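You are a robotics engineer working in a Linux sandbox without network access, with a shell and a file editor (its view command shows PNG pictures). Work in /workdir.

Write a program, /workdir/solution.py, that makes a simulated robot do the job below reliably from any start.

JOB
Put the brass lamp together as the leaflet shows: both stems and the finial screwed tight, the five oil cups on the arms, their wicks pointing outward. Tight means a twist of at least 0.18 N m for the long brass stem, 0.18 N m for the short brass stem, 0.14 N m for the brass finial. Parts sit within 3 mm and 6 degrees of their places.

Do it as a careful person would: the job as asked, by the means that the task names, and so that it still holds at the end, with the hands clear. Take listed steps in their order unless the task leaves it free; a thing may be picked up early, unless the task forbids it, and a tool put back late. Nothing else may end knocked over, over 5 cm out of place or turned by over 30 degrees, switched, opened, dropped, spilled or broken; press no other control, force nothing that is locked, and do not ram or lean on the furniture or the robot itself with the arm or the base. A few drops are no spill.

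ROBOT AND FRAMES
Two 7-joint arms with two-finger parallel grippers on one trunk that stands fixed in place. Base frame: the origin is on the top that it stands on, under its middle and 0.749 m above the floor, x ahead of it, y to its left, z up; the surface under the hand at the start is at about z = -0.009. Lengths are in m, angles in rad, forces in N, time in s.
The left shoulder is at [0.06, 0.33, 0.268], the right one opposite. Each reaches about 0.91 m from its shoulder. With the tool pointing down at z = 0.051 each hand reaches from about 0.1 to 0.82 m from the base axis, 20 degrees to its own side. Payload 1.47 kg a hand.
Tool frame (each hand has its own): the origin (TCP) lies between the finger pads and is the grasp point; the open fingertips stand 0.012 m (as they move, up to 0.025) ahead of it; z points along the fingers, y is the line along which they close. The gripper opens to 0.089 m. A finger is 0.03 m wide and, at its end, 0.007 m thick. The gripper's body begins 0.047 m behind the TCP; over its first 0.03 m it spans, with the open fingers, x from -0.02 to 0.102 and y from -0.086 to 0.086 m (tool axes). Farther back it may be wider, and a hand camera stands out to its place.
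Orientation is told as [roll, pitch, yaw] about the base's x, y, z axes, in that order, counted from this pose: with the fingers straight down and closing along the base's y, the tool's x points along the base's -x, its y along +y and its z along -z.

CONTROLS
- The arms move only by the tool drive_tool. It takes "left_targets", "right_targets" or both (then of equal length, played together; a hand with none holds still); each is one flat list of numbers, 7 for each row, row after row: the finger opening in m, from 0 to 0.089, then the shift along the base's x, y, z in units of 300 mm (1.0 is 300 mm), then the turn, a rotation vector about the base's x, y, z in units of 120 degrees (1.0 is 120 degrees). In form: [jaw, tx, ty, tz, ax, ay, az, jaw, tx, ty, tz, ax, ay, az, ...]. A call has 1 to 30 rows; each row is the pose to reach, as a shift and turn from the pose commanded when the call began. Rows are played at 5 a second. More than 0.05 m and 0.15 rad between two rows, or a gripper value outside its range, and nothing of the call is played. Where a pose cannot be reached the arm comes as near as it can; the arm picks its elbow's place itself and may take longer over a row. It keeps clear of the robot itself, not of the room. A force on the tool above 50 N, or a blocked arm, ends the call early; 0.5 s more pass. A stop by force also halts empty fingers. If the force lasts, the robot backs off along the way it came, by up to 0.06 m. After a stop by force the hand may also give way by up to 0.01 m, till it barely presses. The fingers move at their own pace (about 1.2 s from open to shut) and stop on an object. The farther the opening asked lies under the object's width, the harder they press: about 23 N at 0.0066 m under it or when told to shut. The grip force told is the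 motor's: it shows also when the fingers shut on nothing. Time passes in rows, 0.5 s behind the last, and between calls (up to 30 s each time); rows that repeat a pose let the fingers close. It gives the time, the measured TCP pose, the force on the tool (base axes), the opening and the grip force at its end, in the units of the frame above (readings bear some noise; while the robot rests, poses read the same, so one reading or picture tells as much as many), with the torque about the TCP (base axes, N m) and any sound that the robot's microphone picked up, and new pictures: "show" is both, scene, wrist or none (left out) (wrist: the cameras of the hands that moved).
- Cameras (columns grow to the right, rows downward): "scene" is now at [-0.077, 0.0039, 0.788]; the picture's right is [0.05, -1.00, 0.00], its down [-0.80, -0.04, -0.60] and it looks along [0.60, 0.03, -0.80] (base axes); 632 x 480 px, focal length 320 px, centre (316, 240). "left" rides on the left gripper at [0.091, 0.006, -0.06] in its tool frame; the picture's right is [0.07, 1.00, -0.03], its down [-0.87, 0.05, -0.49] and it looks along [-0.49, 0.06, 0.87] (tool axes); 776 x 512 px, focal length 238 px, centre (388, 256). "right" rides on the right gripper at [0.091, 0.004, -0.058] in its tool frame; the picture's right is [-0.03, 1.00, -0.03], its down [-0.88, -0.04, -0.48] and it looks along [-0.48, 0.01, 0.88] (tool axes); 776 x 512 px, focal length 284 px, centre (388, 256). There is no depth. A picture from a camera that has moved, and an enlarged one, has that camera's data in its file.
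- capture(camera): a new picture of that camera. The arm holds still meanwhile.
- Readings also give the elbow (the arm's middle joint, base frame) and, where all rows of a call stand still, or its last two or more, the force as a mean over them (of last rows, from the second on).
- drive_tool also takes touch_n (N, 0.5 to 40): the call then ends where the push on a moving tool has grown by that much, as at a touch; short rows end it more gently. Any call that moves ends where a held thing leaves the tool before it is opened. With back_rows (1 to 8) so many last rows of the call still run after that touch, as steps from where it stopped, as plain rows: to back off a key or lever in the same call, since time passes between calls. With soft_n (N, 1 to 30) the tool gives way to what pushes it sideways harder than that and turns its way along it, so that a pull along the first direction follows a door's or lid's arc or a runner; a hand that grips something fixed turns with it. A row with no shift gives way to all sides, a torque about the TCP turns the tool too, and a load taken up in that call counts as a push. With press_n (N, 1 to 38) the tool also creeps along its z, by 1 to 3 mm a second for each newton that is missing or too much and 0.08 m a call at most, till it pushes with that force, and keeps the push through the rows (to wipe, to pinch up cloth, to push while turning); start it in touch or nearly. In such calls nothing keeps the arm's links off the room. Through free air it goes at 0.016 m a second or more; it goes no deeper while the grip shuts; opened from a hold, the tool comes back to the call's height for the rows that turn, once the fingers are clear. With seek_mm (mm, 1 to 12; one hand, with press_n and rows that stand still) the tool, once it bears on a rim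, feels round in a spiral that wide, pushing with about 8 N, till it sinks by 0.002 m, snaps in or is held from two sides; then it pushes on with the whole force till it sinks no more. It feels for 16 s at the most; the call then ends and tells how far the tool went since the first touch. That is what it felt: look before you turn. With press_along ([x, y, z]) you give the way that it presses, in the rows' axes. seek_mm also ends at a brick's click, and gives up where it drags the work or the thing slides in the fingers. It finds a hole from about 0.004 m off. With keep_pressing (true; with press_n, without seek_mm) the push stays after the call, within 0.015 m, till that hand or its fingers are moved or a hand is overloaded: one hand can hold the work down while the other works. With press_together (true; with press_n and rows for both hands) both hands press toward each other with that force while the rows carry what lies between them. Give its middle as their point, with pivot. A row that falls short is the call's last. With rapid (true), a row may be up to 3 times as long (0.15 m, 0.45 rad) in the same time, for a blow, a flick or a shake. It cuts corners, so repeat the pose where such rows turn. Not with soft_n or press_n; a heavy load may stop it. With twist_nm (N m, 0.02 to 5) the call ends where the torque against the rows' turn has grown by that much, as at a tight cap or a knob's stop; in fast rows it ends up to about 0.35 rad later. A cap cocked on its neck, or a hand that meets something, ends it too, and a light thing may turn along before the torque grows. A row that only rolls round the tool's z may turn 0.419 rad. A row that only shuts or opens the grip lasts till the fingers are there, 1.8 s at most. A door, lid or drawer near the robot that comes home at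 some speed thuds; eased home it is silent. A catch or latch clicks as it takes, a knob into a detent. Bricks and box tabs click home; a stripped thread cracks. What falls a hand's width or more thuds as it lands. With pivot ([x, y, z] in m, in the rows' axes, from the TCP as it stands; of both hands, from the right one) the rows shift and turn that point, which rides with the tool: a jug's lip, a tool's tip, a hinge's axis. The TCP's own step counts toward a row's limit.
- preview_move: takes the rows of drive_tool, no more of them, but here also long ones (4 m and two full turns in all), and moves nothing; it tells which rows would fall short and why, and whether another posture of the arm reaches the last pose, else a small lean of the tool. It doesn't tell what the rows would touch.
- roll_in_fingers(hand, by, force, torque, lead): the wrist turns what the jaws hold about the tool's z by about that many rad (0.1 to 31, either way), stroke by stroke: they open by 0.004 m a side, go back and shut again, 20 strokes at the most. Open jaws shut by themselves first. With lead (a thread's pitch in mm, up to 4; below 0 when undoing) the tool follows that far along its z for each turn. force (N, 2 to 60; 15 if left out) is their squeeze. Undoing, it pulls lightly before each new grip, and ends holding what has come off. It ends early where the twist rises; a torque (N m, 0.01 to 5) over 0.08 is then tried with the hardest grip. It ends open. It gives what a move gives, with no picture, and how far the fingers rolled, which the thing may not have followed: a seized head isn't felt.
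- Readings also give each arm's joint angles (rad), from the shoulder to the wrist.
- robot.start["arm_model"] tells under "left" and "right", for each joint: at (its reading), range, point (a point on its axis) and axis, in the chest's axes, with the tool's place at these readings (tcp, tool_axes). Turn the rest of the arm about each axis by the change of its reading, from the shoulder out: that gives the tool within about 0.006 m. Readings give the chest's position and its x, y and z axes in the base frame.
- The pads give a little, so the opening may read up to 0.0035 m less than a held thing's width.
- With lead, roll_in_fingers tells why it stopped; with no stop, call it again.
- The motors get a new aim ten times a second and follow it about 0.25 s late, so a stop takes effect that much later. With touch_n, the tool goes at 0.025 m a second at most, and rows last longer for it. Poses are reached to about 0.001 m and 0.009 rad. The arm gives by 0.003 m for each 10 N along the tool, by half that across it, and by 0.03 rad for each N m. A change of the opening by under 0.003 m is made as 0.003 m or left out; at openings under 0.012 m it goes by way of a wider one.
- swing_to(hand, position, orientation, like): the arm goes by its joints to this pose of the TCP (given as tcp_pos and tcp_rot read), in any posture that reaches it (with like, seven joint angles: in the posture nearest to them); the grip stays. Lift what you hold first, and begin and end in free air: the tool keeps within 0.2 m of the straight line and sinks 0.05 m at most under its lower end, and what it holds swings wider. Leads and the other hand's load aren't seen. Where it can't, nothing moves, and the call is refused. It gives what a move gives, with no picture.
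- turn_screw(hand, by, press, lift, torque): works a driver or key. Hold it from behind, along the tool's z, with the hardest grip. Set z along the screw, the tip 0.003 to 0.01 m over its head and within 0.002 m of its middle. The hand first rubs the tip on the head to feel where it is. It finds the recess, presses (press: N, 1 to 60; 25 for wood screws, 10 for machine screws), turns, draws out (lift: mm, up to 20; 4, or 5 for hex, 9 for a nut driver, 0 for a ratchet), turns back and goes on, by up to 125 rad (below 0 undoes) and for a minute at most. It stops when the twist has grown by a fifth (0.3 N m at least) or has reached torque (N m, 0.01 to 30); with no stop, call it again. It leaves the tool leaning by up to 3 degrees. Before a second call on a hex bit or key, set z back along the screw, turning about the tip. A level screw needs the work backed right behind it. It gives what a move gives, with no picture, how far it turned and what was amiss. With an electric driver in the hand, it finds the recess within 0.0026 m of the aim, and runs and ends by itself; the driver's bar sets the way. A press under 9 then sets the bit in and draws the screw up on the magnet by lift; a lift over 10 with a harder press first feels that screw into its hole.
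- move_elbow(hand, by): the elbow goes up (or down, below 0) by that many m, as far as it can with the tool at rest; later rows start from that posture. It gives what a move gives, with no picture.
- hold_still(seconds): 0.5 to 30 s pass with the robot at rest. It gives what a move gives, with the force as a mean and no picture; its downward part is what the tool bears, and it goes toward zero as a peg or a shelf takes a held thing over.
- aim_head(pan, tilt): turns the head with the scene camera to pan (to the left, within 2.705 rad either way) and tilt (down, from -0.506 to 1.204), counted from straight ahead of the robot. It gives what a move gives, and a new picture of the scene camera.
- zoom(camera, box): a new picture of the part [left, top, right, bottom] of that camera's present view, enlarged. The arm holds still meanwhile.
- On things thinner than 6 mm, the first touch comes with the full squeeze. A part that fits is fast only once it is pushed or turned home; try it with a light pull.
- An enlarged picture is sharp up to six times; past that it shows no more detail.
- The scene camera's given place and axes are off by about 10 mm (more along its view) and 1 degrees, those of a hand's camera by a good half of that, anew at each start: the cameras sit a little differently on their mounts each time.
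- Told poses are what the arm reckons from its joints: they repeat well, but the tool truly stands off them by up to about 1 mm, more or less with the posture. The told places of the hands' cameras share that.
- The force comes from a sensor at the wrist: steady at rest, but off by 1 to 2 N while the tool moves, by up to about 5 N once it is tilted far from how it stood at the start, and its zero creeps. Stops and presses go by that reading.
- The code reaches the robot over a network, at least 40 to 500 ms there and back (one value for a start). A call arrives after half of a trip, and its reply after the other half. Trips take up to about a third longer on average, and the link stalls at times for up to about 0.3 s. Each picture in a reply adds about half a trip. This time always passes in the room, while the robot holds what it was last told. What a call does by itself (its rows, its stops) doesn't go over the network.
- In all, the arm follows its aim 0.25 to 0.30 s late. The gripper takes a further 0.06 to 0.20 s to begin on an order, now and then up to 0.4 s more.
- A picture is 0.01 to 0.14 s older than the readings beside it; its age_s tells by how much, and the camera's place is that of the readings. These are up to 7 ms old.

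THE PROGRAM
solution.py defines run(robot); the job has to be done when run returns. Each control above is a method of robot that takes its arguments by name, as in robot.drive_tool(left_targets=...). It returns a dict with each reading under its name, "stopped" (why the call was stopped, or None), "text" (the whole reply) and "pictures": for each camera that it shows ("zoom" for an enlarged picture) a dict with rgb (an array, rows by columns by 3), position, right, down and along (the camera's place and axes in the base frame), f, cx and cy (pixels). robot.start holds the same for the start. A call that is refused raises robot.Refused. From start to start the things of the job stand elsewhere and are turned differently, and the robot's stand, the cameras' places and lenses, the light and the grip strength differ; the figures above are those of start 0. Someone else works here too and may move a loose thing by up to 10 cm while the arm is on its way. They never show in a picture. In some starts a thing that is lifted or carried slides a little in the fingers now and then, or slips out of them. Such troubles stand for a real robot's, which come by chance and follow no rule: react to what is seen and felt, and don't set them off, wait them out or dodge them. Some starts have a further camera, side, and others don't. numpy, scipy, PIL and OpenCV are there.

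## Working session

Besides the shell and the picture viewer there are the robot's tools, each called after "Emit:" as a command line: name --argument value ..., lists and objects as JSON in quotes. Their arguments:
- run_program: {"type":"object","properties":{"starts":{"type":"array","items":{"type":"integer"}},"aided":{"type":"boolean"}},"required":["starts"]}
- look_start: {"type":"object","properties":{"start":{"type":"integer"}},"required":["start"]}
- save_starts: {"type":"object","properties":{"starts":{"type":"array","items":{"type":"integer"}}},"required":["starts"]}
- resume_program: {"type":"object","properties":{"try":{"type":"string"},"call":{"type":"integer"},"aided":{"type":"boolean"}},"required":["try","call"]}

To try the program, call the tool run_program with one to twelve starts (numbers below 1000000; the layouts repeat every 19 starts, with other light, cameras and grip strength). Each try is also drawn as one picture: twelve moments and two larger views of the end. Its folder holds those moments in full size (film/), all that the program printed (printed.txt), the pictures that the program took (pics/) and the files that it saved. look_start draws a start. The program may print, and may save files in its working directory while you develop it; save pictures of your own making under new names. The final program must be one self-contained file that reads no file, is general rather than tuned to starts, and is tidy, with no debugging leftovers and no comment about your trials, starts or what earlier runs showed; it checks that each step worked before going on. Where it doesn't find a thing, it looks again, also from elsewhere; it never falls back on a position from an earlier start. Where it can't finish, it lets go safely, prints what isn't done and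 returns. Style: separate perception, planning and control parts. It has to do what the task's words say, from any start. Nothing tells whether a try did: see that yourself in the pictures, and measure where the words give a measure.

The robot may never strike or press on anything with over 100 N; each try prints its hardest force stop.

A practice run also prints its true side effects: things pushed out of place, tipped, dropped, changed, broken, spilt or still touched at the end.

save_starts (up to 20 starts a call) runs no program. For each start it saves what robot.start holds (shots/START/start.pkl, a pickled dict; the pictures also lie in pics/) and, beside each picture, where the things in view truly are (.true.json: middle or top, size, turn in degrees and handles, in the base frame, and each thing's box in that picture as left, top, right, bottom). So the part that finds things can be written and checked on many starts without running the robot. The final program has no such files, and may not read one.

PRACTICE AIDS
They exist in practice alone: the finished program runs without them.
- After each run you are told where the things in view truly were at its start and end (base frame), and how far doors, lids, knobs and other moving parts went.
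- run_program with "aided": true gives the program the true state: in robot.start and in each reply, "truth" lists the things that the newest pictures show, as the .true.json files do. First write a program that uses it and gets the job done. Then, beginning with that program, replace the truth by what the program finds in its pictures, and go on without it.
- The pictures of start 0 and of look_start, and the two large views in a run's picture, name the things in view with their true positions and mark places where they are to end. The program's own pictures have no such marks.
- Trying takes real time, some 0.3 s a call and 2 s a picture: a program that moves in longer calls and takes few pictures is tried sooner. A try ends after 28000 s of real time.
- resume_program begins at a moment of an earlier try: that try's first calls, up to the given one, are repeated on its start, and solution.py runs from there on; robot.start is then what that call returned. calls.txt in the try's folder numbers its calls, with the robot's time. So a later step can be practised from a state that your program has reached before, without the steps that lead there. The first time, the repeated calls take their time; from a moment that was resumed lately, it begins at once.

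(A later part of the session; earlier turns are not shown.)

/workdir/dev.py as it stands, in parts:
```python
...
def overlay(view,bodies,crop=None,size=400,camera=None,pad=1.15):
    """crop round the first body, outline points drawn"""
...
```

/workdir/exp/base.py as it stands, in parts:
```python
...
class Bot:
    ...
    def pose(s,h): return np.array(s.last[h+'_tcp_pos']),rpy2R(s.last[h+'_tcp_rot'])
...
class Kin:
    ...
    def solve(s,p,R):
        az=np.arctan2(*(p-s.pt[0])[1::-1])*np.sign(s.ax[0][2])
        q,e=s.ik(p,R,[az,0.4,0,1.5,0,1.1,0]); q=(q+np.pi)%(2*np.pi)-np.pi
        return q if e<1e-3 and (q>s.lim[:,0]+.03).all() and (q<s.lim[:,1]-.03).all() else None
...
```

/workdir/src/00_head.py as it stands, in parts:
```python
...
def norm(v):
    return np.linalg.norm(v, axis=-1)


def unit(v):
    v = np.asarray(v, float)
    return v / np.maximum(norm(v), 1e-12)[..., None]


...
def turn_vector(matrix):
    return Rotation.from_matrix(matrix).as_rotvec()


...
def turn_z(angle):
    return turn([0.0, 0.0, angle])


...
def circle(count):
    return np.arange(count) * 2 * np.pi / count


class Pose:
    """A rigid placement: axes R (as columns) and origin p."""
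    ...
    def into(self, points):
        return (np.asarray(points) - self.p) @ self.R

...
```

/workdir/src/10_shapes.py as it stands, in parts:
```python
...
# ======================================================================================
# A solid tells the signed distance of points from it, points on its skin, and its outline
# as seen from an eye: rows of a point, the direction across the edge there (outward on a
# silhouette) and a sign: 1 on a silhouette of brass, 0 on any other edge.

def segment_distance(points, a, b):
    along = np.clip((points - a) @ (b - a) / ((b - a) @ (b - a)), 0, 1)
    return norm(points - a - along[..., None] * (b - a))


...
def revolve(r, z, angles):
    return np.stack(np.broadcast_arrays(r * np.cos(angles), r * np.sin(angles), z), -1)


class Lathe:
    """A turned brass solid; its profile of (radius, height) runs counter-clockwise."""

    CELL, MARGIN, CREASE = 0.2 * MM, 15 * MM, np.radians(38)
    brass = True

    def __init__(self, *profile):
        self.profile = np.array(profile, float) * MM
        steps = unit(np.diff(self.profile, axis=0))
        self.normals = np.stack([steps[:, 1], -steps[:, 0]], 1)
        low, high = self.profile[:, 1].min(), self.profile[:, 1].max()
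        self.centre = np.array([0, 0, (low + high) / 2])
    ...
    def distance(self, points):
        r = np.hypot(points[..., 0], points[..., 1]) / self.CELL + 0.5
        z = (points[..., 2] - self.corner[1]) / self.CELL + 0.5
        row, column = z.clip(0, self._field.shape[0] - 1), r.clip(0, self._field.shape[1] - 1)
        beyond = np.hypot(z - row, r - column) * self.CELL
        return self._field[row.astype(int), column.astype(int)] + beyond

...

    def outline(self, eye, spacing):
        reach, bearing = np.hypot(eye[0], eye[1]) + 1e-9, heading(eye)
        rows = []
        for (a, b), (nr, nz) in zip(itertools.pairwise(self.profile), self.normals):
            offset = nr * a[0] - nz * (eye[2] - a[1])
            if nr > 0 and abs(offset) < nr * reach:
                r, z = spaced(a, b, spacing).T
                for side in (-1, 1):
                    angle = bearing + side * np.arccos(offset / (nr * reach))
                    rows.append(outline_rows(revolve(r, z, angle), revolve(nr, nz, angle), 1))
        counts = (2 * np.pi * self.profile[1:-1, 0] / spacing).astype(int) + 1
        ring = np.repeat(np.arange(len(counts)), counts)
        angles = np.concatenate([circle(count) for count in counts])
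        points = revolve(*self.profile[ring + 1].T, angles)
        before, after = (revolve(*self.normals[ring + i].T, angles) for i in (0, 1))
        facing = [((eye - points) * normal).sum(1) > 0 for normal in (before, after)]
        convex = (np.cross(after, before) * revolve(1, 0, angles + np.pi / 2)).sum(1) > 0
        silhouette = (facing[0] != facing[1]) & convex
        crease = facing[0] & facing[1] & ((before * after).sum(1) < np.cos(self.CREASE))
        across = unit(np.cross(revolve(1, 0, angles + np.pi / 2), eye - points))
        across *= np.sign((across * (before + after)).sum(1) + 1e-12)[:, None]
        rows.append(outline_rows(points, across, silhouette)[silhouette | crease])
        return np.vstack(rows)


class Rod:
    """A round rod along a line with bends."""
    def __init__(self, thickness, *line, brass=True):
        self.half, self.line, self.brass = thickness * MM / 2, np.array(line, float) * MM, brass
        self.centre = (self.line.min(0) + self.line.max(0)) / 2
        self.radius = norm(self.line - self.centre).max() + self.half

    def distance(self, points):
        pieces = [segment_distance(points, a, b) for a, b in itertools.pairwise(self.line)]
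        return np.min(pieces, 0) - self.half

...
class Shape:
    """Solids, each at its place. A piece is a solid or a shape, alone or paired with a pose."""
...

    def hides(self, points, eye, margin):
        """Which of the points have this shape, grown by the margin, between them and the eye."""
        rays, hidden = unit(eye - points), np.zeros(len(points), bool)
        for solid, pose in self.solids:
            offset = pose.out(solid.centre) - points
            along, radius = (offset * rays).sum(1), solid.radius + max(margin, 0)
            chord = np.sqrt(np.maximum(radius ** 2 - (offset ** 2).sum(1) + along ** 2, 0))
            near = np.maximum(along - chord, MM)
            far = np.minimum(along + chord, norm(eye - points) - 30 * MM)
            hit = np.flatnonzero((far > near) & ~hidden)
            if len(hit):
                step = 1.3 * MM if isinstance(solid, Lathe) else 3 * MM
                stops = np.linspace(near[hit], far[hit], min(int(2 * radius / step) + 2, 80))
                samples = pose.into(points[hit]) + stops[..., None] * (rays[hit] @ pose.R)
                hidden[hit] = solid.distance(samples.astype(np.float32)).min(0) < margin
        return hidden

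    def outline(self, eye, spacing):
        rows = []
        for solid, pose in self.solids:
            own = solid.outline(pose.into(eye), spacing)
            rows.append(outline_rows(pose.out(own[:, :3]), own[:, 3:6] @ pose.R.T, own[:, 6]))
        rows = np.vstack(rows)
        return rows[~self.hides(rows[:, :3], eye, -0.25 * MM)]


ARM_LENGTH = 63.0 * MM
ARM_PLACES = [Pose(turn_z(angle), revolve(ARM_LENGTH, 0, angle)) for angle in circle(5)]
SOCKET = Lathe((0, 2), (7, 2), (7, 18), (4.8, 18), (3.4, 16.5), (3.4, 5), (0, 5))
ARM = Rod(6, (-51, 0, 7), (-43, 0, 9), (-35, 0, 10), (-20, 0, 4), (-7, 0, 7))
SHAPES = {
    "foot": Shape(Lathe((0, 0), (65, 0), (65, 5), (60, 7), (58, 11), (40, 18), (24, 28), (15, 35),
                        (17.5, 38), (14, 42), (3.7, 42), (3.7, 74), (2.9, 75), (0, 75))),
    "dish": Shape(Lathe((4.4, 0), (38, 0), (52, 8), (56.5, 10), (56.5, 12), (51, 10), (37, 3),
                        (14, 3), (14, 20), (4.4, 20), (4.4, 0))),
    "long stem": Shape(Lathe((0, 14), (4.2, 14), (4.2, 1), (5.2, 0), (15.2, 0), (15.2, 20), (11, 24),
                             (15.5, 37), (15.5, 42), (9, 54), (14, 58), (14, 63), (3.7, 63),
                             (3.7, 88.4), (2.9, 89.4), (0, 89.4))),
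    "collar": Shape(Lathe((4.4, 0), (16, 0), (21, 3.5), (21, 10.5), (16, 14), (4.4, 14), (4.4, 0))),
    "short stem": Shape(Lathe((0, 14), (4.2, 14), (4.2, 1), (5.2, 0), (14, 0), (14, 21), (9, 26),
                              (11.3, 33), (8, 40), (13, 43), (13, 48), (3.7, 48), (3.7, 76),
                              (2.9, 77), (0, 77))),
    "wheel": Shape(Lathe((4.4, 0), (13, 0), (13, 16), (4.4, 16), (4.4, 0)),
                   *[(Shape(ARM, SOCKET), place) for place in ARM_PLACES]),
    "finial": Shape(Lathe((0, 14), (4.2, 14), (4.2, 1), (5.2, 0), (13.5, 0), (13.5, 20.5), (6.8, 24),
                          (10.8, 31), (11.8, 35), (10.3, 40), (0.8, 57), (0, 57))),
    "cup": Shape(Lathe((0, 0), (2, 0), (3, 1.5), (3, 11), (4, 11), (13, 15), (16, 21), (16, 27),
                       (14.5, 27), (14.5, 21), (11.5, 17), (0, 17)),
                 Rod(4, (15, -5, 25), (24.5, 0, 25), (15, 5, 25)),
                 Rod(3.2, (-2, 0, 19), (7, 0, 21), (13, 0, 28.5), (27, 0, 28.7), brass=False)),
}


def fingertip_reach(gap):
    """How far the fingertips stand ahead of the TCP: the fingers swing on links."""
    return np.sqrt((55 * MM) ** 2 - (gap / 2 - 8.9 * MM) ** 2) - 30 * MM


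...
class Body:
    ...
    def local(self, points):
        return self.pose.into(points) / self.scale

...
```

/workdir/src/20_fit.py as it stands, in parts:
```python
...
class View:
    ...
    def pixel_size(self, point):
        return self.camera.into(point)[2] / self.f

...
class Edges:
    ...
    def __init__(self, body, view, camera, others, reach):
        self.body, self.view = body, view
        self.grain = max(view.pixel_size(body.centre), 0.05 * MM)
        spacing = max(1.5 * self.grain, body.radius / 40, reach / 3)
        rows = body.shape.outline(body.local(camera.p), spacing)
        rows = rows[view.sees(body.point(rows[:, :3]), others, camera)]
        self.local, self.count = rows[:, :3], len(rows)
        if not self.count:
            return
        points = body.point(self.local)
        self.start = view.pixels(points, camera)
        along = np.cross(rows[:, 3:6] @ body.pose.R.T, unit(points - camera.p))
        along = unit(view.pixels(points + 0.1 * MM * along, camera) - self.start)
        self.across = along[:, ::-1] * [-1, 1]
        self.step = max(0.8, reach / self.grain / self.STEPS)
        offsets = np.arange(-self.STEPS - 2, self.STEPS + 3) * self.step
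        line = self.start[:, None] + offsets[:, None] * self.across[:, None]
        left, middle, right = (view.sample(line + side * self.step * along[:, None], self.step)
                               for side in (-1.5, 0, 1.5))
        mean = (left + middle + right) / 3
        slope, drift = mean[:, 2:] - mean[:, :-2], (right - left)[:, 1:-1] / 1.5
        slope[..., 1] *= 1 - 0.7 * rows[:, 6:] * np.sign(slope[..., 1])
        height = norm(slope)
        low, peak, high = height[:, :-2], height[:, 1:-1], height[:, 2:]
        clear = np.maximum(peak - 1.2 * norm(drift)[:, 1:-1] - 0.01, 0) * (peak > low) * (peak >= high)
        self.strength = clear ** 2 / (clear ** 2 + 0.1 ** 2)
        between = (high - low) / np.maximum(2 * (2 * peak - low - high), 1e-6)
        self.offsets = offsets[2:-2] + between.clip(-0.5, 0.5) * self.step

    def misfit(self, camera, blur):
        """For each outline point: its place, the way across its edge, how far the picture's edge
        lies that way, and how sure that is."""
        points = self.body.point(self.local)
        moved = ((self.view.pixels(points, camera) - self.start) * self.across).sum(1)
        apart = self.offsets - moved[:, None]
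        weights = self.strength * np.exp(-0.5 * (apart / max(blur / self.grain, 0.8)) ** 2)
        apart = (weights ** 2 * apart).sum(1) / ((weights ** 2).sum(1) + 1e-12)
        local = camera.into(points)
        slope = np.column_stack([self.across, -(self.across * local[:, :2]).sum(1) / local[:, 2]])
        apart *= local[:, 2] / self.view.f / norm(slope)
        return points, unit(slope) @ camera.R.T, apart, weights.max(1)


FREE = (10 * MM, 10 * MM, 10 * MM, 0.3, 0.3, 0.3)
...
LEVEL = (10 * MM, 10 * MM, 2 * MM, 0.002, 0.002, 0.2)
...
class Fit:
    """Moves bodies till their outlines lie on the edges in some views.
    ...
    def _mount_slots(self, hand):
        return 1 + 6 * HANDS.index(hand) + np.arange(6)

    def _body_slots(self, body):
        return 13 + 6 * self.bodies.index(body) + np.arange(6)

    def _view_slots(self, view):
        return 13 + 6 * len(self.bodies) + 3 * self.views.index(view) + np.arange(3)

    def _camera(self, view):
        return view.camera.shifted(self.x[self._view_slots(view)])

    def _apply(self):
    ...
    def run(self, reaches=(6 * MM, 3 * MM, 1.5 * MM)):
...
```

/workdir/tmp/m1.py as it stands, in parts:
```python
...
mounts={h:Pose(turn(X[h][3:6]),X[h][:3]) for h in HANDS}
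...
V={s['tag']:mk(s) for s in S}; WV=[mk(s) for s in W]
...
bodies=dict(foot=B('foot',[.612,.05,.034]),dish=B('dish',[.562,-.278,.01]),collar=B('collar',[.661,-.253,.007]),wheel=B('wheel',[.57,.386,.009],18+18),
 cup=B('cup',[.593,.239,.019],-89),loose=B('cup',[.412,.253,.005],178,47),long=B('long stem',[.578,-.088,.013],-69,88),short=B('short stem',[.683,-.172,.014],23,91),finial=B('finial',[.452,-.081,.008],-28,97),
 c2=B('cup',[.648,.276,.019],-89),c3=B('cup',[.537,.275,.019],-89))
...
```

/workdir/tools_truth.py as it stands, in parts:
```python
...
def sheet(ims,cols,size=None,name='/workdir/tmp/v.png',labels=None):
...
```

View /workdir/tmp/v.png

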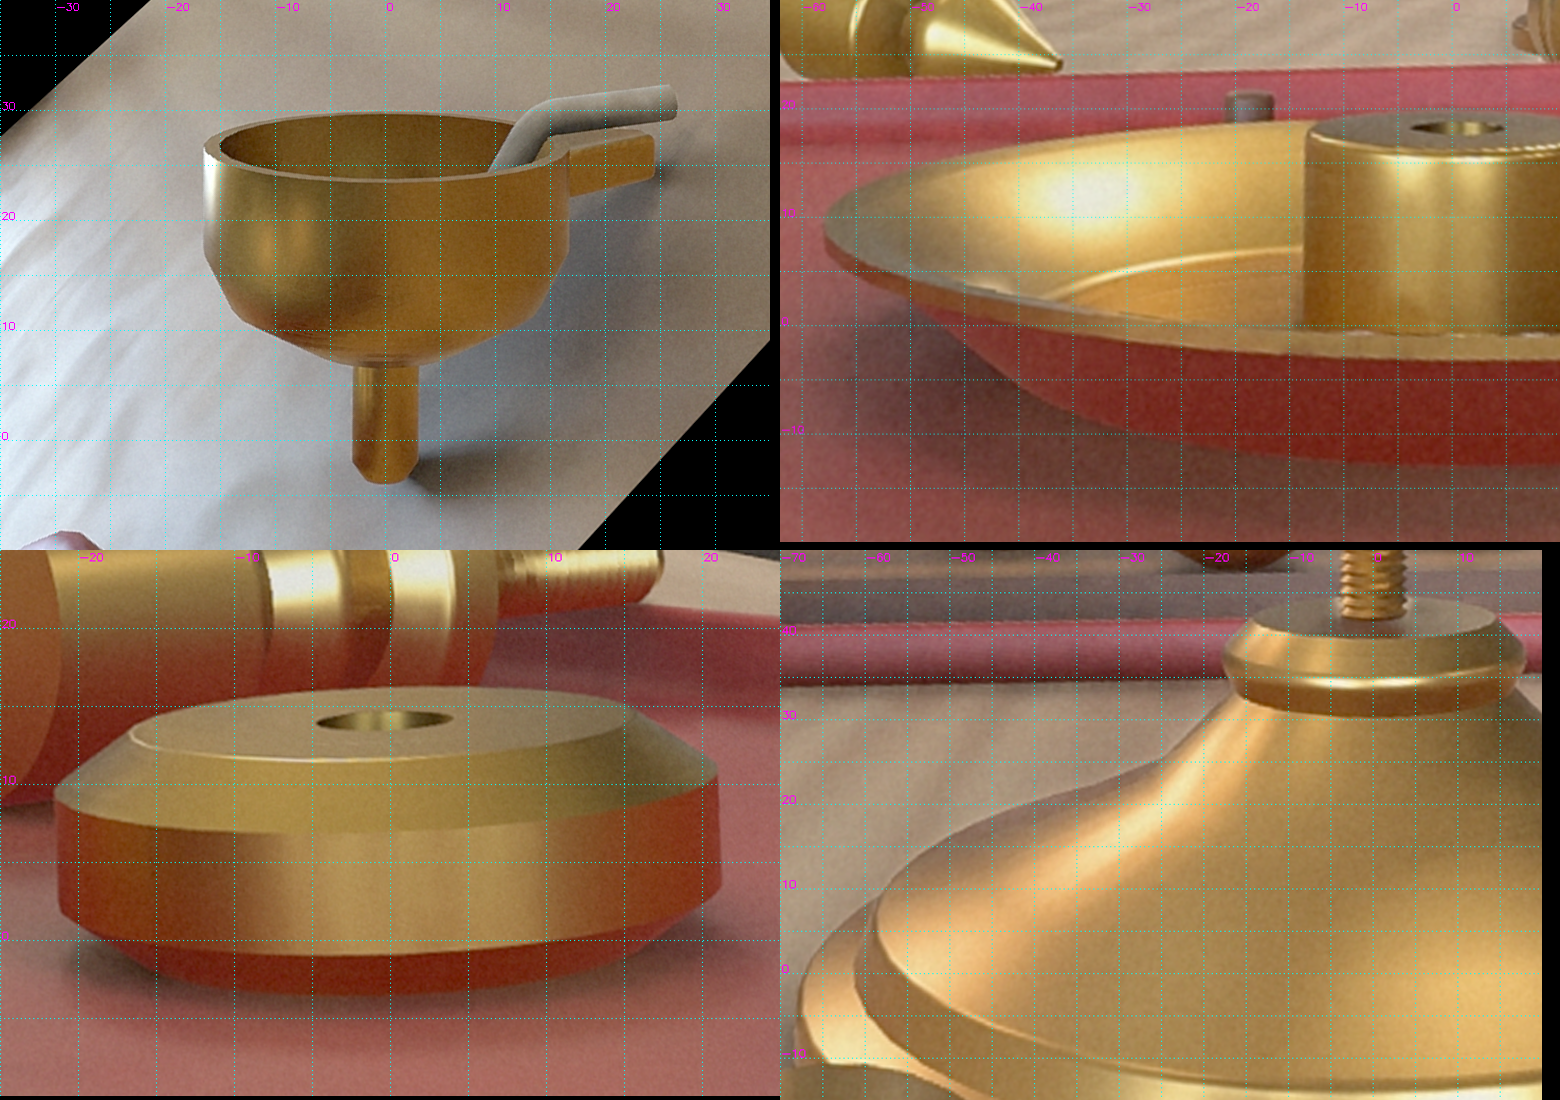

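```bash
cd /workdir && python - <<'E'
s=open('src/10_shapes.py').read()
a=s.index("ARM_LENGTH ="); b=s.index("def fingertip_reach")
s=s[:a]+'''ARM_LENGTH = 63.0 * MM
ARM_PLACES = [Pose(turn_z(angle), revolve(ARM_LENGTH, 0, angle)) for angle in circle(5)]
SOCKET = Lathe((0, 2), (7, 2), (7, 18), (4.8, 18), (3.4, 16.5), (3.4, 5), (0, 5))
ARM = Rod(5.6, (-51, 0, 7), (-43, 0, 9), (-35, 0, 10), (-20, 0, 4), (-7, 0, 7))
SHAPES = {
    "foot": Shape(Lathe((0, 0), (65, 0), (65, 5), (60, 7), (58, 11), (40, 18), (24, 28), (15.5, 35),
                        (17.5, 38), (14, 42), (3.7, 42), (3.7, 74), (2.9, 75), (0, 75))),
    "dish": Shape(Lathe((4.4, 0), (44, 0), (56.5, 9.5), (56.5, 11), (52, 10), (37.5, 3),
                        (13.8, 3), (13.8, 20), (4.4, 20), (4.4, 0))),
    "long stem": Shape(Lathe((0, 14), (4.2, 14), (4.2, 1), (5.2, 0), (15.2, 0), (15.2, 20), (11, 24),
                             (15.5, 37), (15.5, 42), (9, 54), (14, 58), (14, 63), (3.7, 63),
                             (3.7, 88.4), (2.9, 89.4), (0, 89.4))),
    "collar": Shape(Lathe((4.4, 0), (16, 0), (21, 3.3), (21, 10.4), (16, 14), (4.4, 14), (4.4, 0))),
    "short stem": Shape(Lathe((0, 14), (4.2, 14), (4.2, 1), (5.2, 0), (14, 0), (14, 21), (9, 26),
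                              (11.3, 33), (8, 40), (13, 43), (13, 48), (3.7, 48), (3.7, 76),
                              (2.9, 77), (0, 77))),
    "wheel": Shape(Lathe((4.4, 0), (13, 0), (13, 16), (4.4, 16), (4.4, 0)),
                   *[(Shape(ARM, SOCKET), place) for place in ARM_PLACES]),
    "finial": Shape(Lathe((0, 14), (4.2, 14), (4.2, 1), (5.2, 0), (13.5, 0), (13.5, 20.5), (6.8, 24),
                          (10.8, 31), (11.8, 35), (10.3, 40), (0.8, 57), (0, 57))),
    "cup": Shape(Lathe((0, 0), (1.7, 0), (3, 2), (3, 10.5), (4, 10.6), (13.3, 15.6), (16, 21.7), (16, 30),
                       (14.6, 30), (14.6, 22.5), (11.5, 17.5), (0, 17.5)),
                 Rod(4, (15, -5, 28), (24.5, 0, 28), (15, 5, 28)),
                 Rod(3.2, (-3, 0, 19.5), (7, 0, 24), (14, 0, 31.8), (27, 0, 32.5), brass=False)),
}


'''+s[b:]
s=s.replace("np.radians(38)","np.radians(24)")
open('src/10_shapes.py','w').write(s)
s=open('src/20_fit.py').read()
s=s.replace("0.05 * MM)\n        spacing","0.12 * MM)\n        spacing").replace("self.step = max(0.8, reach / self.grain / self.STEPS)","self.pixel = view.pixel_size(body.centre)\n        self.step = max(0.8 * self.grain, reach / self.STEPS) / self.pixel").replace("max(blur / self.grain, 0.8)","max(blur, 0.8 * self.grain) * self.pixel")
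open('src/20_fit.py','w').write(s)
E
cat > tmp/m3.py <<'E'
exec(open('/workdir/tmp/m1.py').read().split("if __name__")[0])
solids=[]
for n,sh in SHAPES.items():
    for so,_ in sh.solids:
        if not any(so is o for _,o in solids): solids.append((n,so))
off={}; N=0; x0=[]
for n,so in solids:
    off[id(so)]=N; v=so.profile.ravel() if isinstance(so,Lathe) else np.r_[so.line.ravel(),so.half]; x0+=list(v); N+=len(v)
x0=np.array(x0+[ARM_LENGTH]); y=x0.copy(); N+=1
sig=np.full(N,0.4*MM)
H=dict(foot=75,dish=20,collar=14,finial=57,cup=30); 
for n,so in solids:
    o=off[id(so)]
    if isinstance(so,Lathe):
        for i,(r,z) in enumerate(so.profile):
            if r==0: sig[o+2*i]=1e-7
            if z==0 or abs(z/MM-H.get(n,-1))<1e-6: sig[o+2*i+1]=1e-7 if z==0 else .03*MM
            if n=='foot' and abs(r-.065)<1e-6: sig[o+2*i]=.01*MM
    else:
        for i,p in enumerate(so.line):
            if p[1]==0: sig[o+3*i+1]=1e-7
ties=[]
for n,so in solids:
    if isinstance(so,Lathe):
        o=off[id(so)]; P=so.profile
        for i in range(len(P)-1):
            for c in (0,1):
                if P[i,c]==P[i+1,c]: ties.append((o+2*i+c,o+2*i+2+c))
class SFit(Fit):
    def _improve(self,blur):
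        n0=len(self.x); pr=np.r_[self.prior,sig**-2.]; matrix=np.diag(pr); vector=-pr*np.r_[self.x,y-x0]
        for i,j in ties:
            w=1e12; matrix[n0+i,n0+i]+=w; matrix[n0+j,n0+j]+=w; matrix[n0+i,n0+j]-=w; matrix[n0+j,n0+i]-=w
        for e in self.edges:
            body,camera=e.body,self._camera(e.view)
            if not hasattr(e,'D'):
                e.l0=e.local.copy(); e.y0=y.copy(); D=np.zeros((len(e.local),3,N),np.float32)
                which=np.argmin([abs(so.distance(po.into(e.local))) for so,po in body.shape.solids],0)
                for k,(so,po) in enumerate(body.shape.solids):
                    I=np.flatnonzero(which==k)
                    if not len(I): continue
                    q=po.into(e.local[I]); o=off[id(so)]
                    if isinstance(so,Lathe): L=so.profile; rz=np.stack([np.hypot(q[:,0],q[:,1]),q[:,2]],1)
                    else: L=so.line; rz=q
                    sg=np.argmin([segment_distance(rz,a,b) for a,b in itertools.pairwise(L)],0); a,b=L[sg],L[sg+1]; t=(((rz-a)*(b-a)).sum(1)/((b-a)**2).sum(1)).clip(0,1)
                    dirs=[unit(q*[1,1,0])@po.R.T,np.tile(po.z,(len(I),1))] if isinstance(so,Lathe) else [np.tile(po.R[:,c],(len(I),1)) for c in range(3)]
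                    for c,d in enumerate(dirs):
                        D[I,:,o+len(dirs)*sg+c]+=d*(1-t)[:,None]; D[I,:,o+len(dirs)*(sg+1)+c]+=d*t[:,None]
                    if not isinstance(so,Lathe): D[I,:,o+3*len(L)]=unit(q-a-t[:,None]*(b-a))@po.R.T
                    if body.name=='wheel' and k: D[I,:,-1]=po.R[:,0]
                e.cols=np.flatnonzero(abs(D).sum((0,1))); e.D=D[:,:,e.cols]
            e.local=e.l0+e.D@(y-e.y0)[e.cols]
            points,way,apart,weight=e.misfit(camera,blur)
            rows=np.column_stack([(way*(points-body.pose.p)).sum(1)*0,-way@camera.R,-np.cross(points-camera.p,way)@camera.R,way,np.cross(points-body.centre,way),-way,np.einsum('ni,nij->nj',way@body.pose.R,e.D)])
            slots=np.r_[0,self._mount_slots(e.view.hand),self._body_slots(body),self._view_slots(e.view),n0+e.cols]
            weighted=rows.T*weight/(e.grain**2+blur**2); matrix[np.ix_(slots,slots)]+=weighted@rows; vector[slots]+=weighted@apart
        d=np.linalg.solve(matrix,vector); self.x+=d[:n0]; y[:]+=d[n0:]; self._apply()
        for n,so in solids:
            o=off[id(so)]
            if isinstance(so,Lathe): P=y[o:o+so.profile.size].reshape(-1,2).clip(0); so.__dict__.clear(); so.__init__(*(P/MM))
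            else: so.__init__(2*y[o+so.line.size]/MM,*(y[o:o+so.line.size].reshape(-1,3)/MM),brass=so.brass)
        for so,po in SHAPES['wheel'].solids[1:]: po.p=unit(po.p)*y[-1]
db={b:(LEVEL[:2]+(.01,)+LEVEL[3:] if n in('foot','dish','collar') else FREE) for n,b in bodies.items()}
F=Fit(db,views,calibrate=True).run((6*MM,4*MM,3*MM))
for b in bodies.values(): b.scale=1
F=SFit(db,views,calibrate=True).run((3*MM,3*MM,2*MM,1.5*MM,1.2*MM))
for n,b in bodies.items(): print(n,b.centre,b.pose.p[2].round(4),round(np.degrees(b.pose.tilt),1),round(b.support,2))
for h in HANDS: print(mounts[h].p*1e3,np.degrees(turn_vector(mounts[h].R)))
for n,so in solids: print(n,[tuple(float(v) for v in p) for p in ((so.profile if isinstance(so,Lathe) else so.line)/MM).round(1)],getattr(so,'half',0)*2000)
print(y[-1]); print('view shifts',(F.x[13+6*len(bodies):].reshape(-1,3)*1e3).std(0))
sheet([overlay(V[t],[bodies[t.split('_')[0]]],size=380,pad=1.0,camera=F._camera(V[t])) for t in tags],4)
E
rm -f tmp/v.png; time python tmp/m3.py
```

```text
foot [0.6126 0.0498 0.0336] -0.0039 0.0 0.59
dish [ 0.5617 -0.2779  0.0105] 0.0005 0.0 0.69
collar [ 0.6608 -0.2524  0.0071] 0.0001 0.1 0.64
wheel [0.5774 0.3853 0.0101] 0.0011 0.0 0.66
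cup [0.593  0.2386 0.0209] 0.0038 0.9 0.51
loose [0.4103 0.2537 0.0052] -0.0023 46.6 0.42
long [ 0.5779 -0.0878  0.0127] 0.0114 88.3 0.57
short [ 0.6826 -0.1725  0.0136] 0.0145 90.9 0.58
finial [ 0.4527 -0.0809  0.0084] 0.0119 96.9 0.56
c2 [0.6485 0.2755 0.021 ] 0.0039 0.8 0.47
c3 [0.5369 0.2747 0.021 ] 0.0039 0.8 0.49
[ 4.007   4.4563 -8.4915] [-0.0837 -0.1012  0.3586]
[0.3517 2.3442 5.019 ] [-0.2093  0.3337  0.8744]
foot [(0.0, 0.0), (65.0, 0.0), (65.0, 4.4), (59.1, 6.9), (58.2, 12.2), (39.9, 17.9), (23.6, 27.1), (16.3, 34.4), (17.8, 37.9), (14.3, 42.4), (3.3, 42.4), (3.3, 74.0), (3.0, 75.0), (0.0, 75.0)] 0
dish [(4.4, 0.0), (41.6, 0.0), (57.0, 13.0), (57.0, 13.1), (52.0, 10.0), (38.9, 2.4), (14.1, 2.4), (14.1, 20.0), (3.6, 20.0), (3.6, 0.0)] 0
long stem [(0.0, 14.0), (4.1, 14.0), (4.1, 1.0), (4.3, 0.0), (15.3, 0.0), (15.3, 20.4), (10.3, 24.4), (15.6, 37.0), (15.6, 42.6), (9.4, 55.0), (14.1, 57.8), (14.1, 63.2), (3.6, 63.2), (3.6, 87.6), (2.6, 89.5), (0.0, 89.5)] 0
collar [(4.4, 0.0), (16.3, 0.0), (21.2, 3.4), (21.2, 10.4), (16.0, 14.0), (3.8, 14.0), (3.8, 0.0)] 0
short stem [(0.0, 14.0), (4.2, 14.0), (4.2, 1.3), (5.4, 0.0), (13.9, 0.0), (13.9, 20.5), (8.8, 25.5), (11.2, 32.1), (8.7, 38.9), (12.9, 41.9), (12.9, 47.1), (3.6, 47.1), (3.6, 75.6), (2.5, 77.2), (0.0, 77.2)] 0
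wheel [(4.4, 0.0), (13.2, 0.0), (13.2, 16.9), (3.7, 16.9), (3.7, 0.0)] 0
wheel [(-51.5, 0.0, 8.2), (-43.2, 0.0, 11.8), (-35.3, -0.0, 10.6), (-20.9, -0.0, 4.3), (-7.2, 0.0, 7.7)] 6.283174619081359
wheel [(0.0, 0.0), (7.5, 0.0), (7.5, 17.1), (4.3, 17.1), (3.1, 15.6), (3.1, 5.0), (0.0, 5.0)] 0
finial [(0.0, 14.0), (4.2, 14.0), (4.2, 0.4), (5.1, 0.0), (13.8, 0.0), (13.8, 19.7), (6.1, 24.1), (10.6, 31.3), (11.9, 34.8), (9.9, 39.6), (0.8, 57.0), (0.0, 57.0)] 0
cup [(0.0, 0.0), (1.5, 0.0), (2.8, 1.3), (2.8, 12.0), (3.8, 11.7), (11.8, 15.1), (15.2, 19.0), (15.2, 30.0), (15.9, 30.0), (15.9, 23.6), (12.3, 17.3), (0.0, 17.3)] 0
cup [(15.1, -5.1, 28.2), (24.9, -0.0, 28.1), (15.0, 5.1, 28.2)] 4.906808573070825
cup [(-3.0, -0.0, 19.3), (8.2, -0.0, 22.0), (14.9, -0.0, 31.7), (27.1, 0.0, 32.7)] 3.7199638990745614
0.06284264614437968
view shifts [0.248  0.3718 0.3975]
real	0m17.897s
user	0m22.642s
sys	0m0.473s
```

View /workdir/tmp/v.png

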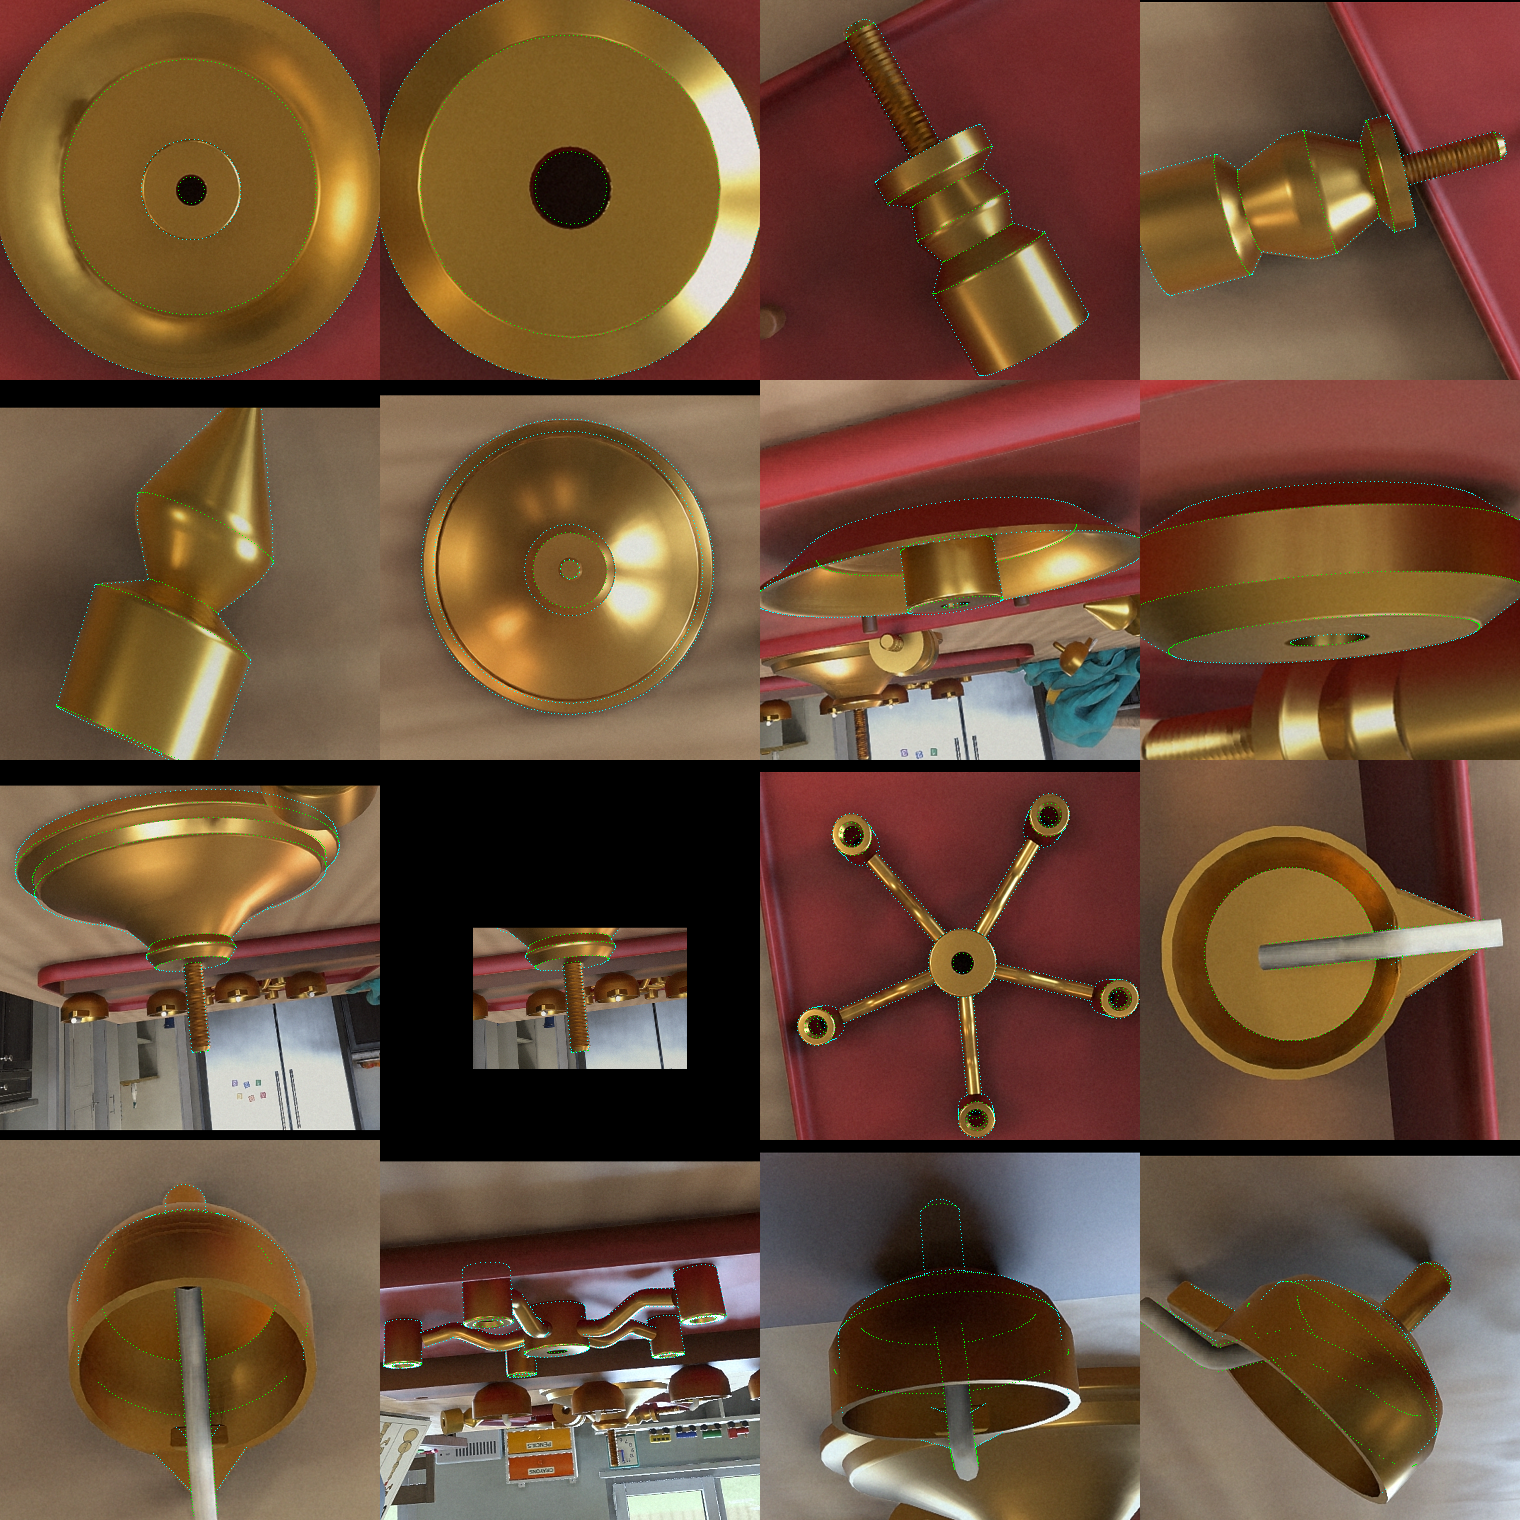

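```bash
cd /workdir && python - <<'E'
s=open('src/10_shapes.py').read()
s=s.replace("np.radians(24)","np.radians(29)")
s=s.replace('''# A solid tells the signed distance of points from it, points on its skin, and its outline
# as seen from an eye: rows of a point, the direction across the edge there (outward on a
# silhouette) and a sign: 1 on a silhouette of brass, 0 on any other edge.''','''# A solid tells the signed distance of points from it, points on its skin, which points it hides
# from an eye, and its outline as seen from there: rows of a point, the direction across the edge
# (outward on a silhouette) and a sign: 1 on a silhouette of brass, 0 on any other edge.''')
s=s.replace('''    def outline(self, eye, spacing):
        reach, bearing''','''    def hides(self, points, eye, _margin):
        (r0, z0), (dr, dz) = self.profile[:-1].T, np.diff(self.profile, axis=0).T
        rays = eye - points
        rise = np.where(np.abs(rays[:, 2:]) < 1e-6, 1e-6, rays[:, 2:])
        t0, dt = (z0 - points[:, 2:]) / rise, dz / rise
        x0, y0 = points[:, :1] + t0 * rays[:, :1], points[:, 1:2] + t0 * rays[:, 1:2]
        dx, dy = dt * rays[:, :1], dt * rays[:, 1:2]
        a, b, c = dx * dx + dy * dy - dr * dr, x0 * dx + y0 * dy - r0 * dr, x0 * x0 + y0 * y0 - r0 * r0
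        square = b * b - a * c
        share = (np.multiply.outer((-1, 1), np.sqrt(np.abs(square))) - b) / (a + 1e-20)
        ahead = (t0 + share * dt) * norm(rays)[:, None] > 0.5 * MM
        return ((square > 0) & (share >= 0) & (share <= 1) & ahead).any((0, 2))

    def outline(self, eye, spacing):
        reach, bearing''')
s=s.replace('''    def outline(self, eye, spacing):
        rows = []
        for a, b in itertools.pairwise(self.line):''','''    def hides(self, points, eye, margin):
        rays, hidden = unit(eye - points), np.zeros(len(points), bool)
        for a, b in itertools.pairwise(self.line):
            aside = b - a - (rays @ (b - a))[:, None] * rays
            share = (((points - a) * aside).sum(1) / ((aside ** 2).sum(1) + 1e-12)).clip(0, 1)
            ahead = ((a + np.outer(share, b - a) - points) * rays).sum(1).clip(0)
            hidden |= segment_distance(points + ahead[:, None] * rays, a, b) < self.half + margin
        return hidden

    def outline(self, eye, spacing):
        rows = []
        for a, b in itertools.pairwise(self.line):''')
s=s.replace('''    def outline(self, eye, spacing):
        rows, axes =''','''    def hides(self, points, eye, margin):
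        walls = self.centre + np.multiply.outer((-1, 1), self.half + margin)
        crossings = (walls[:, None] - points) / (eye - points + 1e-12)
        return crossings.min(0).max(1).clip(0) < crossings.max(0).min(1).clip(max=1)

    def outline(self, eye, spacing):
        rows, axes =''')
a=s.index('        rays, hidden = unit(eye - points), np.zeros(len(points), bool)\n        for solid'); b=s.index("    def outline(self, eye, spacing):\n        rows = []\n        for solid")
s=s[:a]+'''        return np.any([solid.hides(pose.into(points), pose.into(eye), margin)
                       for solid, pose in self.solids], 0)

'''+s[b:]
s=s.replace("return rows[~self.hides(rows[:, :3], eye, -0.25 * MM)]","return rows[~self.hides(rows[:, :3] + 0.02 * MM * rows[:, 3:6], eye, -0.25 * MM)]")
a=s.index("ARM_LENGTH ="); b=s.index("def fingertip_reach")
s=s[:a]+'''ARM_LENGTH = 62.8 * MM
ARM_PLACES = [Pose(turn_z(angle), revolve(ARM_LENGTH, 0, angle)) for angle in circle(5)]
SOCKET = Lathe((0, 0), (7.3, 0), (7.3, 18), (4.4, 18), (3.3, 16.5), (3.3, 5), (0, 5))
ARM = Rod(5.8, (-51, 0, 9), (-43, 0, 12.5), (-35, 0, 11.5), (-21, 0, 5.2), (-7, 0, 8))
SHAPES = {
    "foot": Shape(Lathe((0, 0), (65, 0), (65, 4.4), (59.1, 6.9), (58.2, 12.2), (40, 18), (23.6, 27.1),
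                        (16.3, 34.4), (17.8, 37.9), (14.3, 42.4), (3.6, 42.4), (3.6, 73.5), (2.6, 75), (0, 75))),
    "dish": Shape(Lathe((4.3, 0), (41.6, 0), (56.6, 11), (56.6, 13), (52, 11), (38.9, 2.4),
                        (14, 2.4), (14, 20), (4.3, 20), (4.3, 0))),
    "long stem": Shape(Lathe((0, 14), (4.2, 14), (4.2, 1), (5.2, 0), (15.3, 0), (15.3, 20.4), (10.3, 24.4),
                             (15.6, 37), (15.6, 42.6), (9.4, 55), (14.1, 57.8), (14.1, 63.2), (3.6, 63.2),
                             (3.6, 88), (2.6, 89.5), (0, 89.5))),
    "collar": Shape(Lathe((4.4, 0), (16.1, 0), (21.2, 3.5), (21.2, 10.5), (16.1, 14), (4.4, 14), (4.4, 0))),
    "short stem": Shape(Lathe((0, 14), (4.2, 14), (4.2, 1), (5.2, 0), (13.9, 0), (13.9, 20.5), (8.8, 25.5),
                              (11.2, 32.1), (8.7, 38.9), (12.9, 41.9), (12.9, 47.1), (3.6, 47.1), (3.6, 75.7),
                              (2.6, 77.2), (0, 77.2))),
    "wheel": Shape(Lathe((4.3, 0), (13.2, 0), (13.2, 18), (4.3, 18), (4.3, 0)),
                   *[(Shape(ARM, SOCKET), place) for place in ARM_PLACES]),
    "finial": Shape(Lathe((0, 14), (4.2, 14), (4.2, 1), (5.2, 0), (13.6, 0), (13.6, 20), (6.1, 24.1),
                          (10.6, 31.3), (11.7, 34.8), (9.9, 39.6), (0.8, 57), (0, 57))),
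    "cup": Shape(Lathe((0, 0), (1.7, 0), (3, 2), (3, 10.5), (4, 10.6), (13.3, 15.6), (16, 21.7), (16, 30),
                       (14.6, 30), (14.6, 22.5), (12, 17.5), (0, 17.5)),
                 Rod(4, (15, -5, 28), (24.5, 0, 28), (15, 5, 28)),
                 Rod(3.3, (-3, 0, 19.5), (8, 0, 23), (14.5, 0, 31.8), (27, 0, 32.5), brass=False)),
}


'''+s[b:]
open('src/10_shapes.py','w').write(s)
s=open('tmp/m3.py').read()
s=s.replace("way@body.pose.R,e.D)])","way@body.pose.R,e.D)*(e.view not in WV)])").replace("weighted=rows.T*weight/(e.grain**2+blur**2)","weighted=rows.T*weight/(e.grain**2+blur**2)*(.2 if e.view in WV else 1)").replace("run((3*MM,3*MM,2*MM,1.5*MM,1.2*MM))","run((1.8*MM,1.5*MM,1.5*MM,1.2*MM,1*MM))").replace("run((6*MM,4*MM,3*MM))","run((6*MM,4*MM,3*MM,2*MM,1.5*MM))")
s=s.replace("for t in tags],4)","for t in tags if t.split('_')[0] in('cup','loose','wheel')],3)").replace("size=380","size=480")
open('tmp/m3.py','w').write(s)
E
rm -f tmp/v.png; time python tmp/m3.py
```

```text
foot [0.6126 0.0498 0.0335] -0.004 0.1 0.25
dish [ 0.5618 -0.2785  0.0104] 0.0004 0.1 0.25
collar [ 0.6606 -0.2525  0.0072] 0.0002 0.2 0.32
wheel [0.5773 0.3851 0.0097] 0.0007 0.0 0.65
cup [0.5929 0.2386 0.0214] 0.0043 0.2 0.6
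loose [0.4105 0.2536 0.0054] -0.002 47.0 0.51
long [ 0.5779 -0.088   0.0128] 0.0114 88.2 0.58
short [ 0.6827 -0.1725  0.0136] 0.0146 90.8 0.56
finial [ 0.4525 -0.0813  0.0082] 0.0121 97.0 0.52
c2 [0.6483 0.2756 0.0214] 0.0043 0.2 0.57
c3 [0.5369 0.2746 0.0215] 0.0045 0.2 0.55
[ 4.0369  4.3473 -8.159 ] [-0.117  -0.0994  0.3585]
[0.4804 2.4106 4.9956] [-0.2101  0.3275  0.9277]
foot [(0.0, 0.0), (65.0, 0.0), (65.0, 4.5), (59.5, 6.7), (58.4, 12.1), (40.0, 18.1), (24.0, 27.3), (17.4, 34.5), (18.4, 38.7), (15.2, 42.5), (3.4, 42.5), (3.4, 73.5), (3.1, 75.0), (0.0, 75.0)] 0
dish [(4.3, 0.0), (41.9, 0.0), (56.8, 11.8), (56.8, 13.3), (51.9, 11.2), (38.8, 2.3), (14.1, 2.3), (14.1, 20.0), (4.4, 20.0), (4.4, 0.0)] 0
long stem [(0.0, 14.0), (4.8, 14.0), (4.8, 1.1), (5.1, 0.0), (16.7, 0.0), (16.7, 20.3), (11.4, 24.3), (17.2, 36.7), (17.2, 42.7), (10.3, 54.8), (15.5, 57.7), (15.5, 63.0), (3.9, 63.0), (3.9, 88.1), (3.0, 89.3), (0.0, 89.3)] 0
collar [(4.4, 0.0), (16.3, 0.0), (21.2, 3.4), (21.2, 10.5), (16.1, 14.0), (4.3, 14.0), (4.3, 0.0)] 0
short stem [(0.0, 14.0), (4.4, 14.0), (4.4, 1.0), (5.7, 0.0), (14.8, 0.0), (14.8, 20.0), (9.2, 25.4), (11.8, 31.9), (9.2, 38.6), (13.5, 41.7), (13.5, 46.8), (3.7, 46.8), (3.7, 75.3), (2.5, 77.1), (0.0, 77.1)] 0
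wheel [(4.3, 0.0), (13.1, 0.0), (13.1, 17.8), (4.1, 17.8), (4.1, 0.0)] 0
wheel [(-51.1, -0.0, 9.2), (-43.0, -0.0, 12.8), (-34.9, -0.0, 11.6), (-21.0, -0.0, 4.9), (-7.0, -0.0, 7.9)] 5.951042191769575
wheel [(0.0, 0.0), (7.4, 0.0), (7.4, 17.7), (4.6, 17.7), (3.2, 16.3), (3.2, 5.0), (0.0, 5.0)] 0
finial [(0.0, 14.0), (4.2, 14.0), (4.2, 0.7), (5.2, 0.0), (14.2, 0.0), (14.2, 20.0), (6.4, 24.2), (11.2, 31.0), (12.4, 35.2), (10.4, 39.8), (0.8, 57.0), (0.0, 57.0)] 0
cup [(0.0, 0.0), (1.7, 0.0), (2.9, 1.1), (2.9, 10.5), (4.8, 11.8), (13.0, 15.3), (16.6, 20.9), (16.6, 30.0), (15.2, 30.0), (15.2, 22.6), (12.1, 16.9), (0.0, 16.9)] 0
cup [(15.2, -5.3, 27.5), (25.4, 0.0, 27.6), (15.2, 5.4, 27.5)] 3.9237772951311327
cup [(-2.9, 0.0, 19.3), (8.5, 0.0, 22.5), (14.9, -0.0, 31.8), (27.0, 0.0, 32.8)] 3.564369499084611
0.06273658841208508
view shifts [0.2271 0.2921 0.4233]
real	0m19.650s
user	0m24.695s
sys	0m0.450s
```

View /workdir/tmp/v.png

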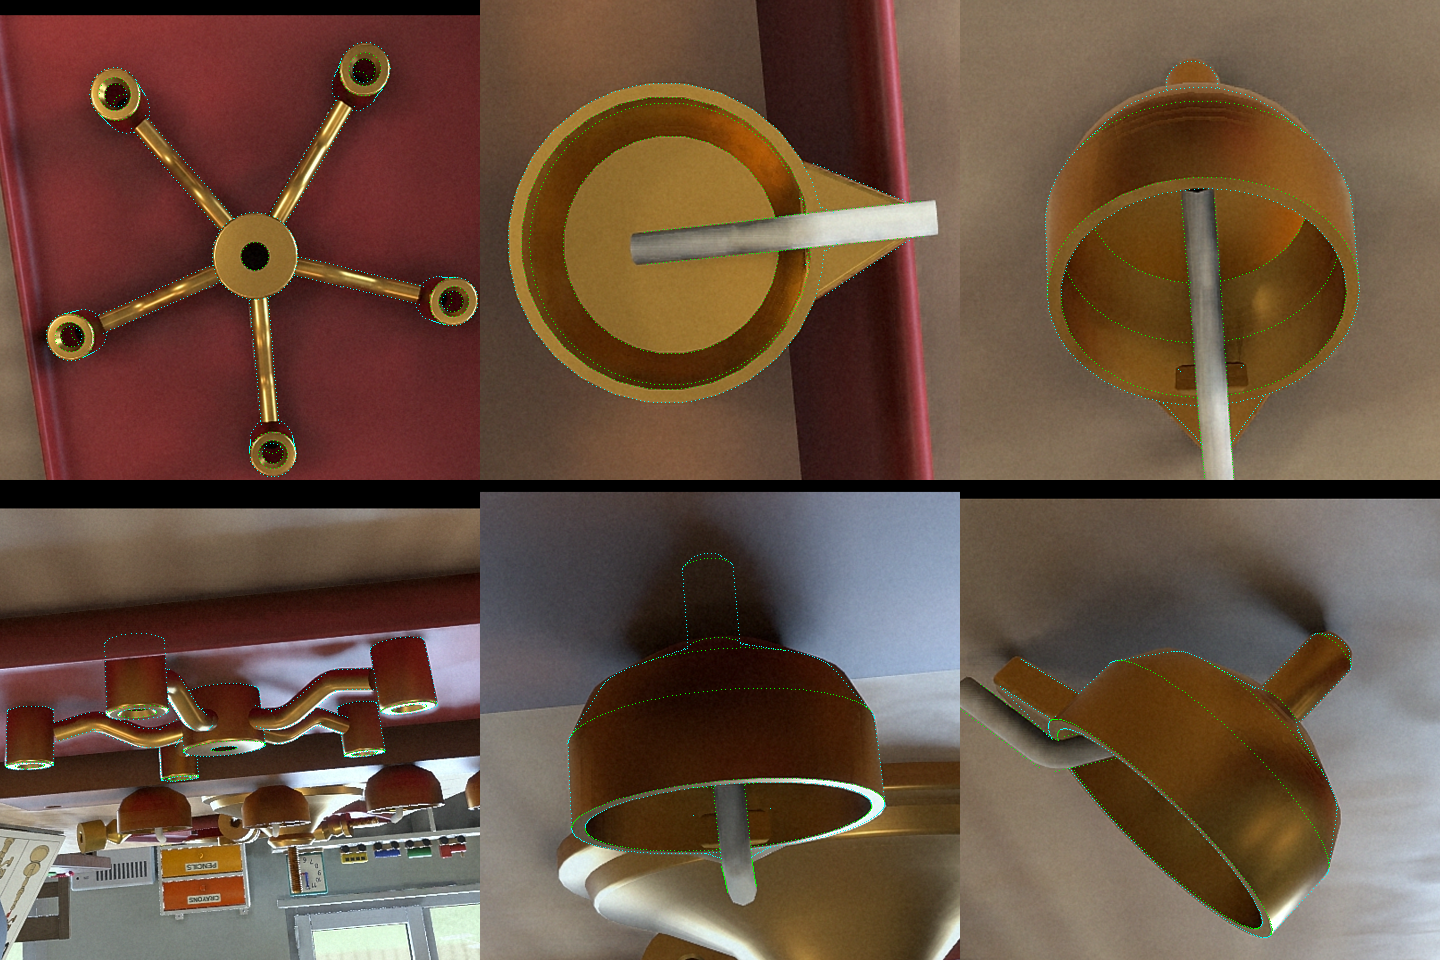

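```bash
cd /workdir && sed -e "s/if t.split('_')\[0\] in('cup','loose','wheel')\],3)/if t.split('_')[0] not in('cup','loose','wheel')],4)/; s/size=480/size=340/" tmp/m3.py > tmp/m4.py && rm -f tmp/v.png && python tmp/m4.py >/dev/null
```

```text
(no output)
```

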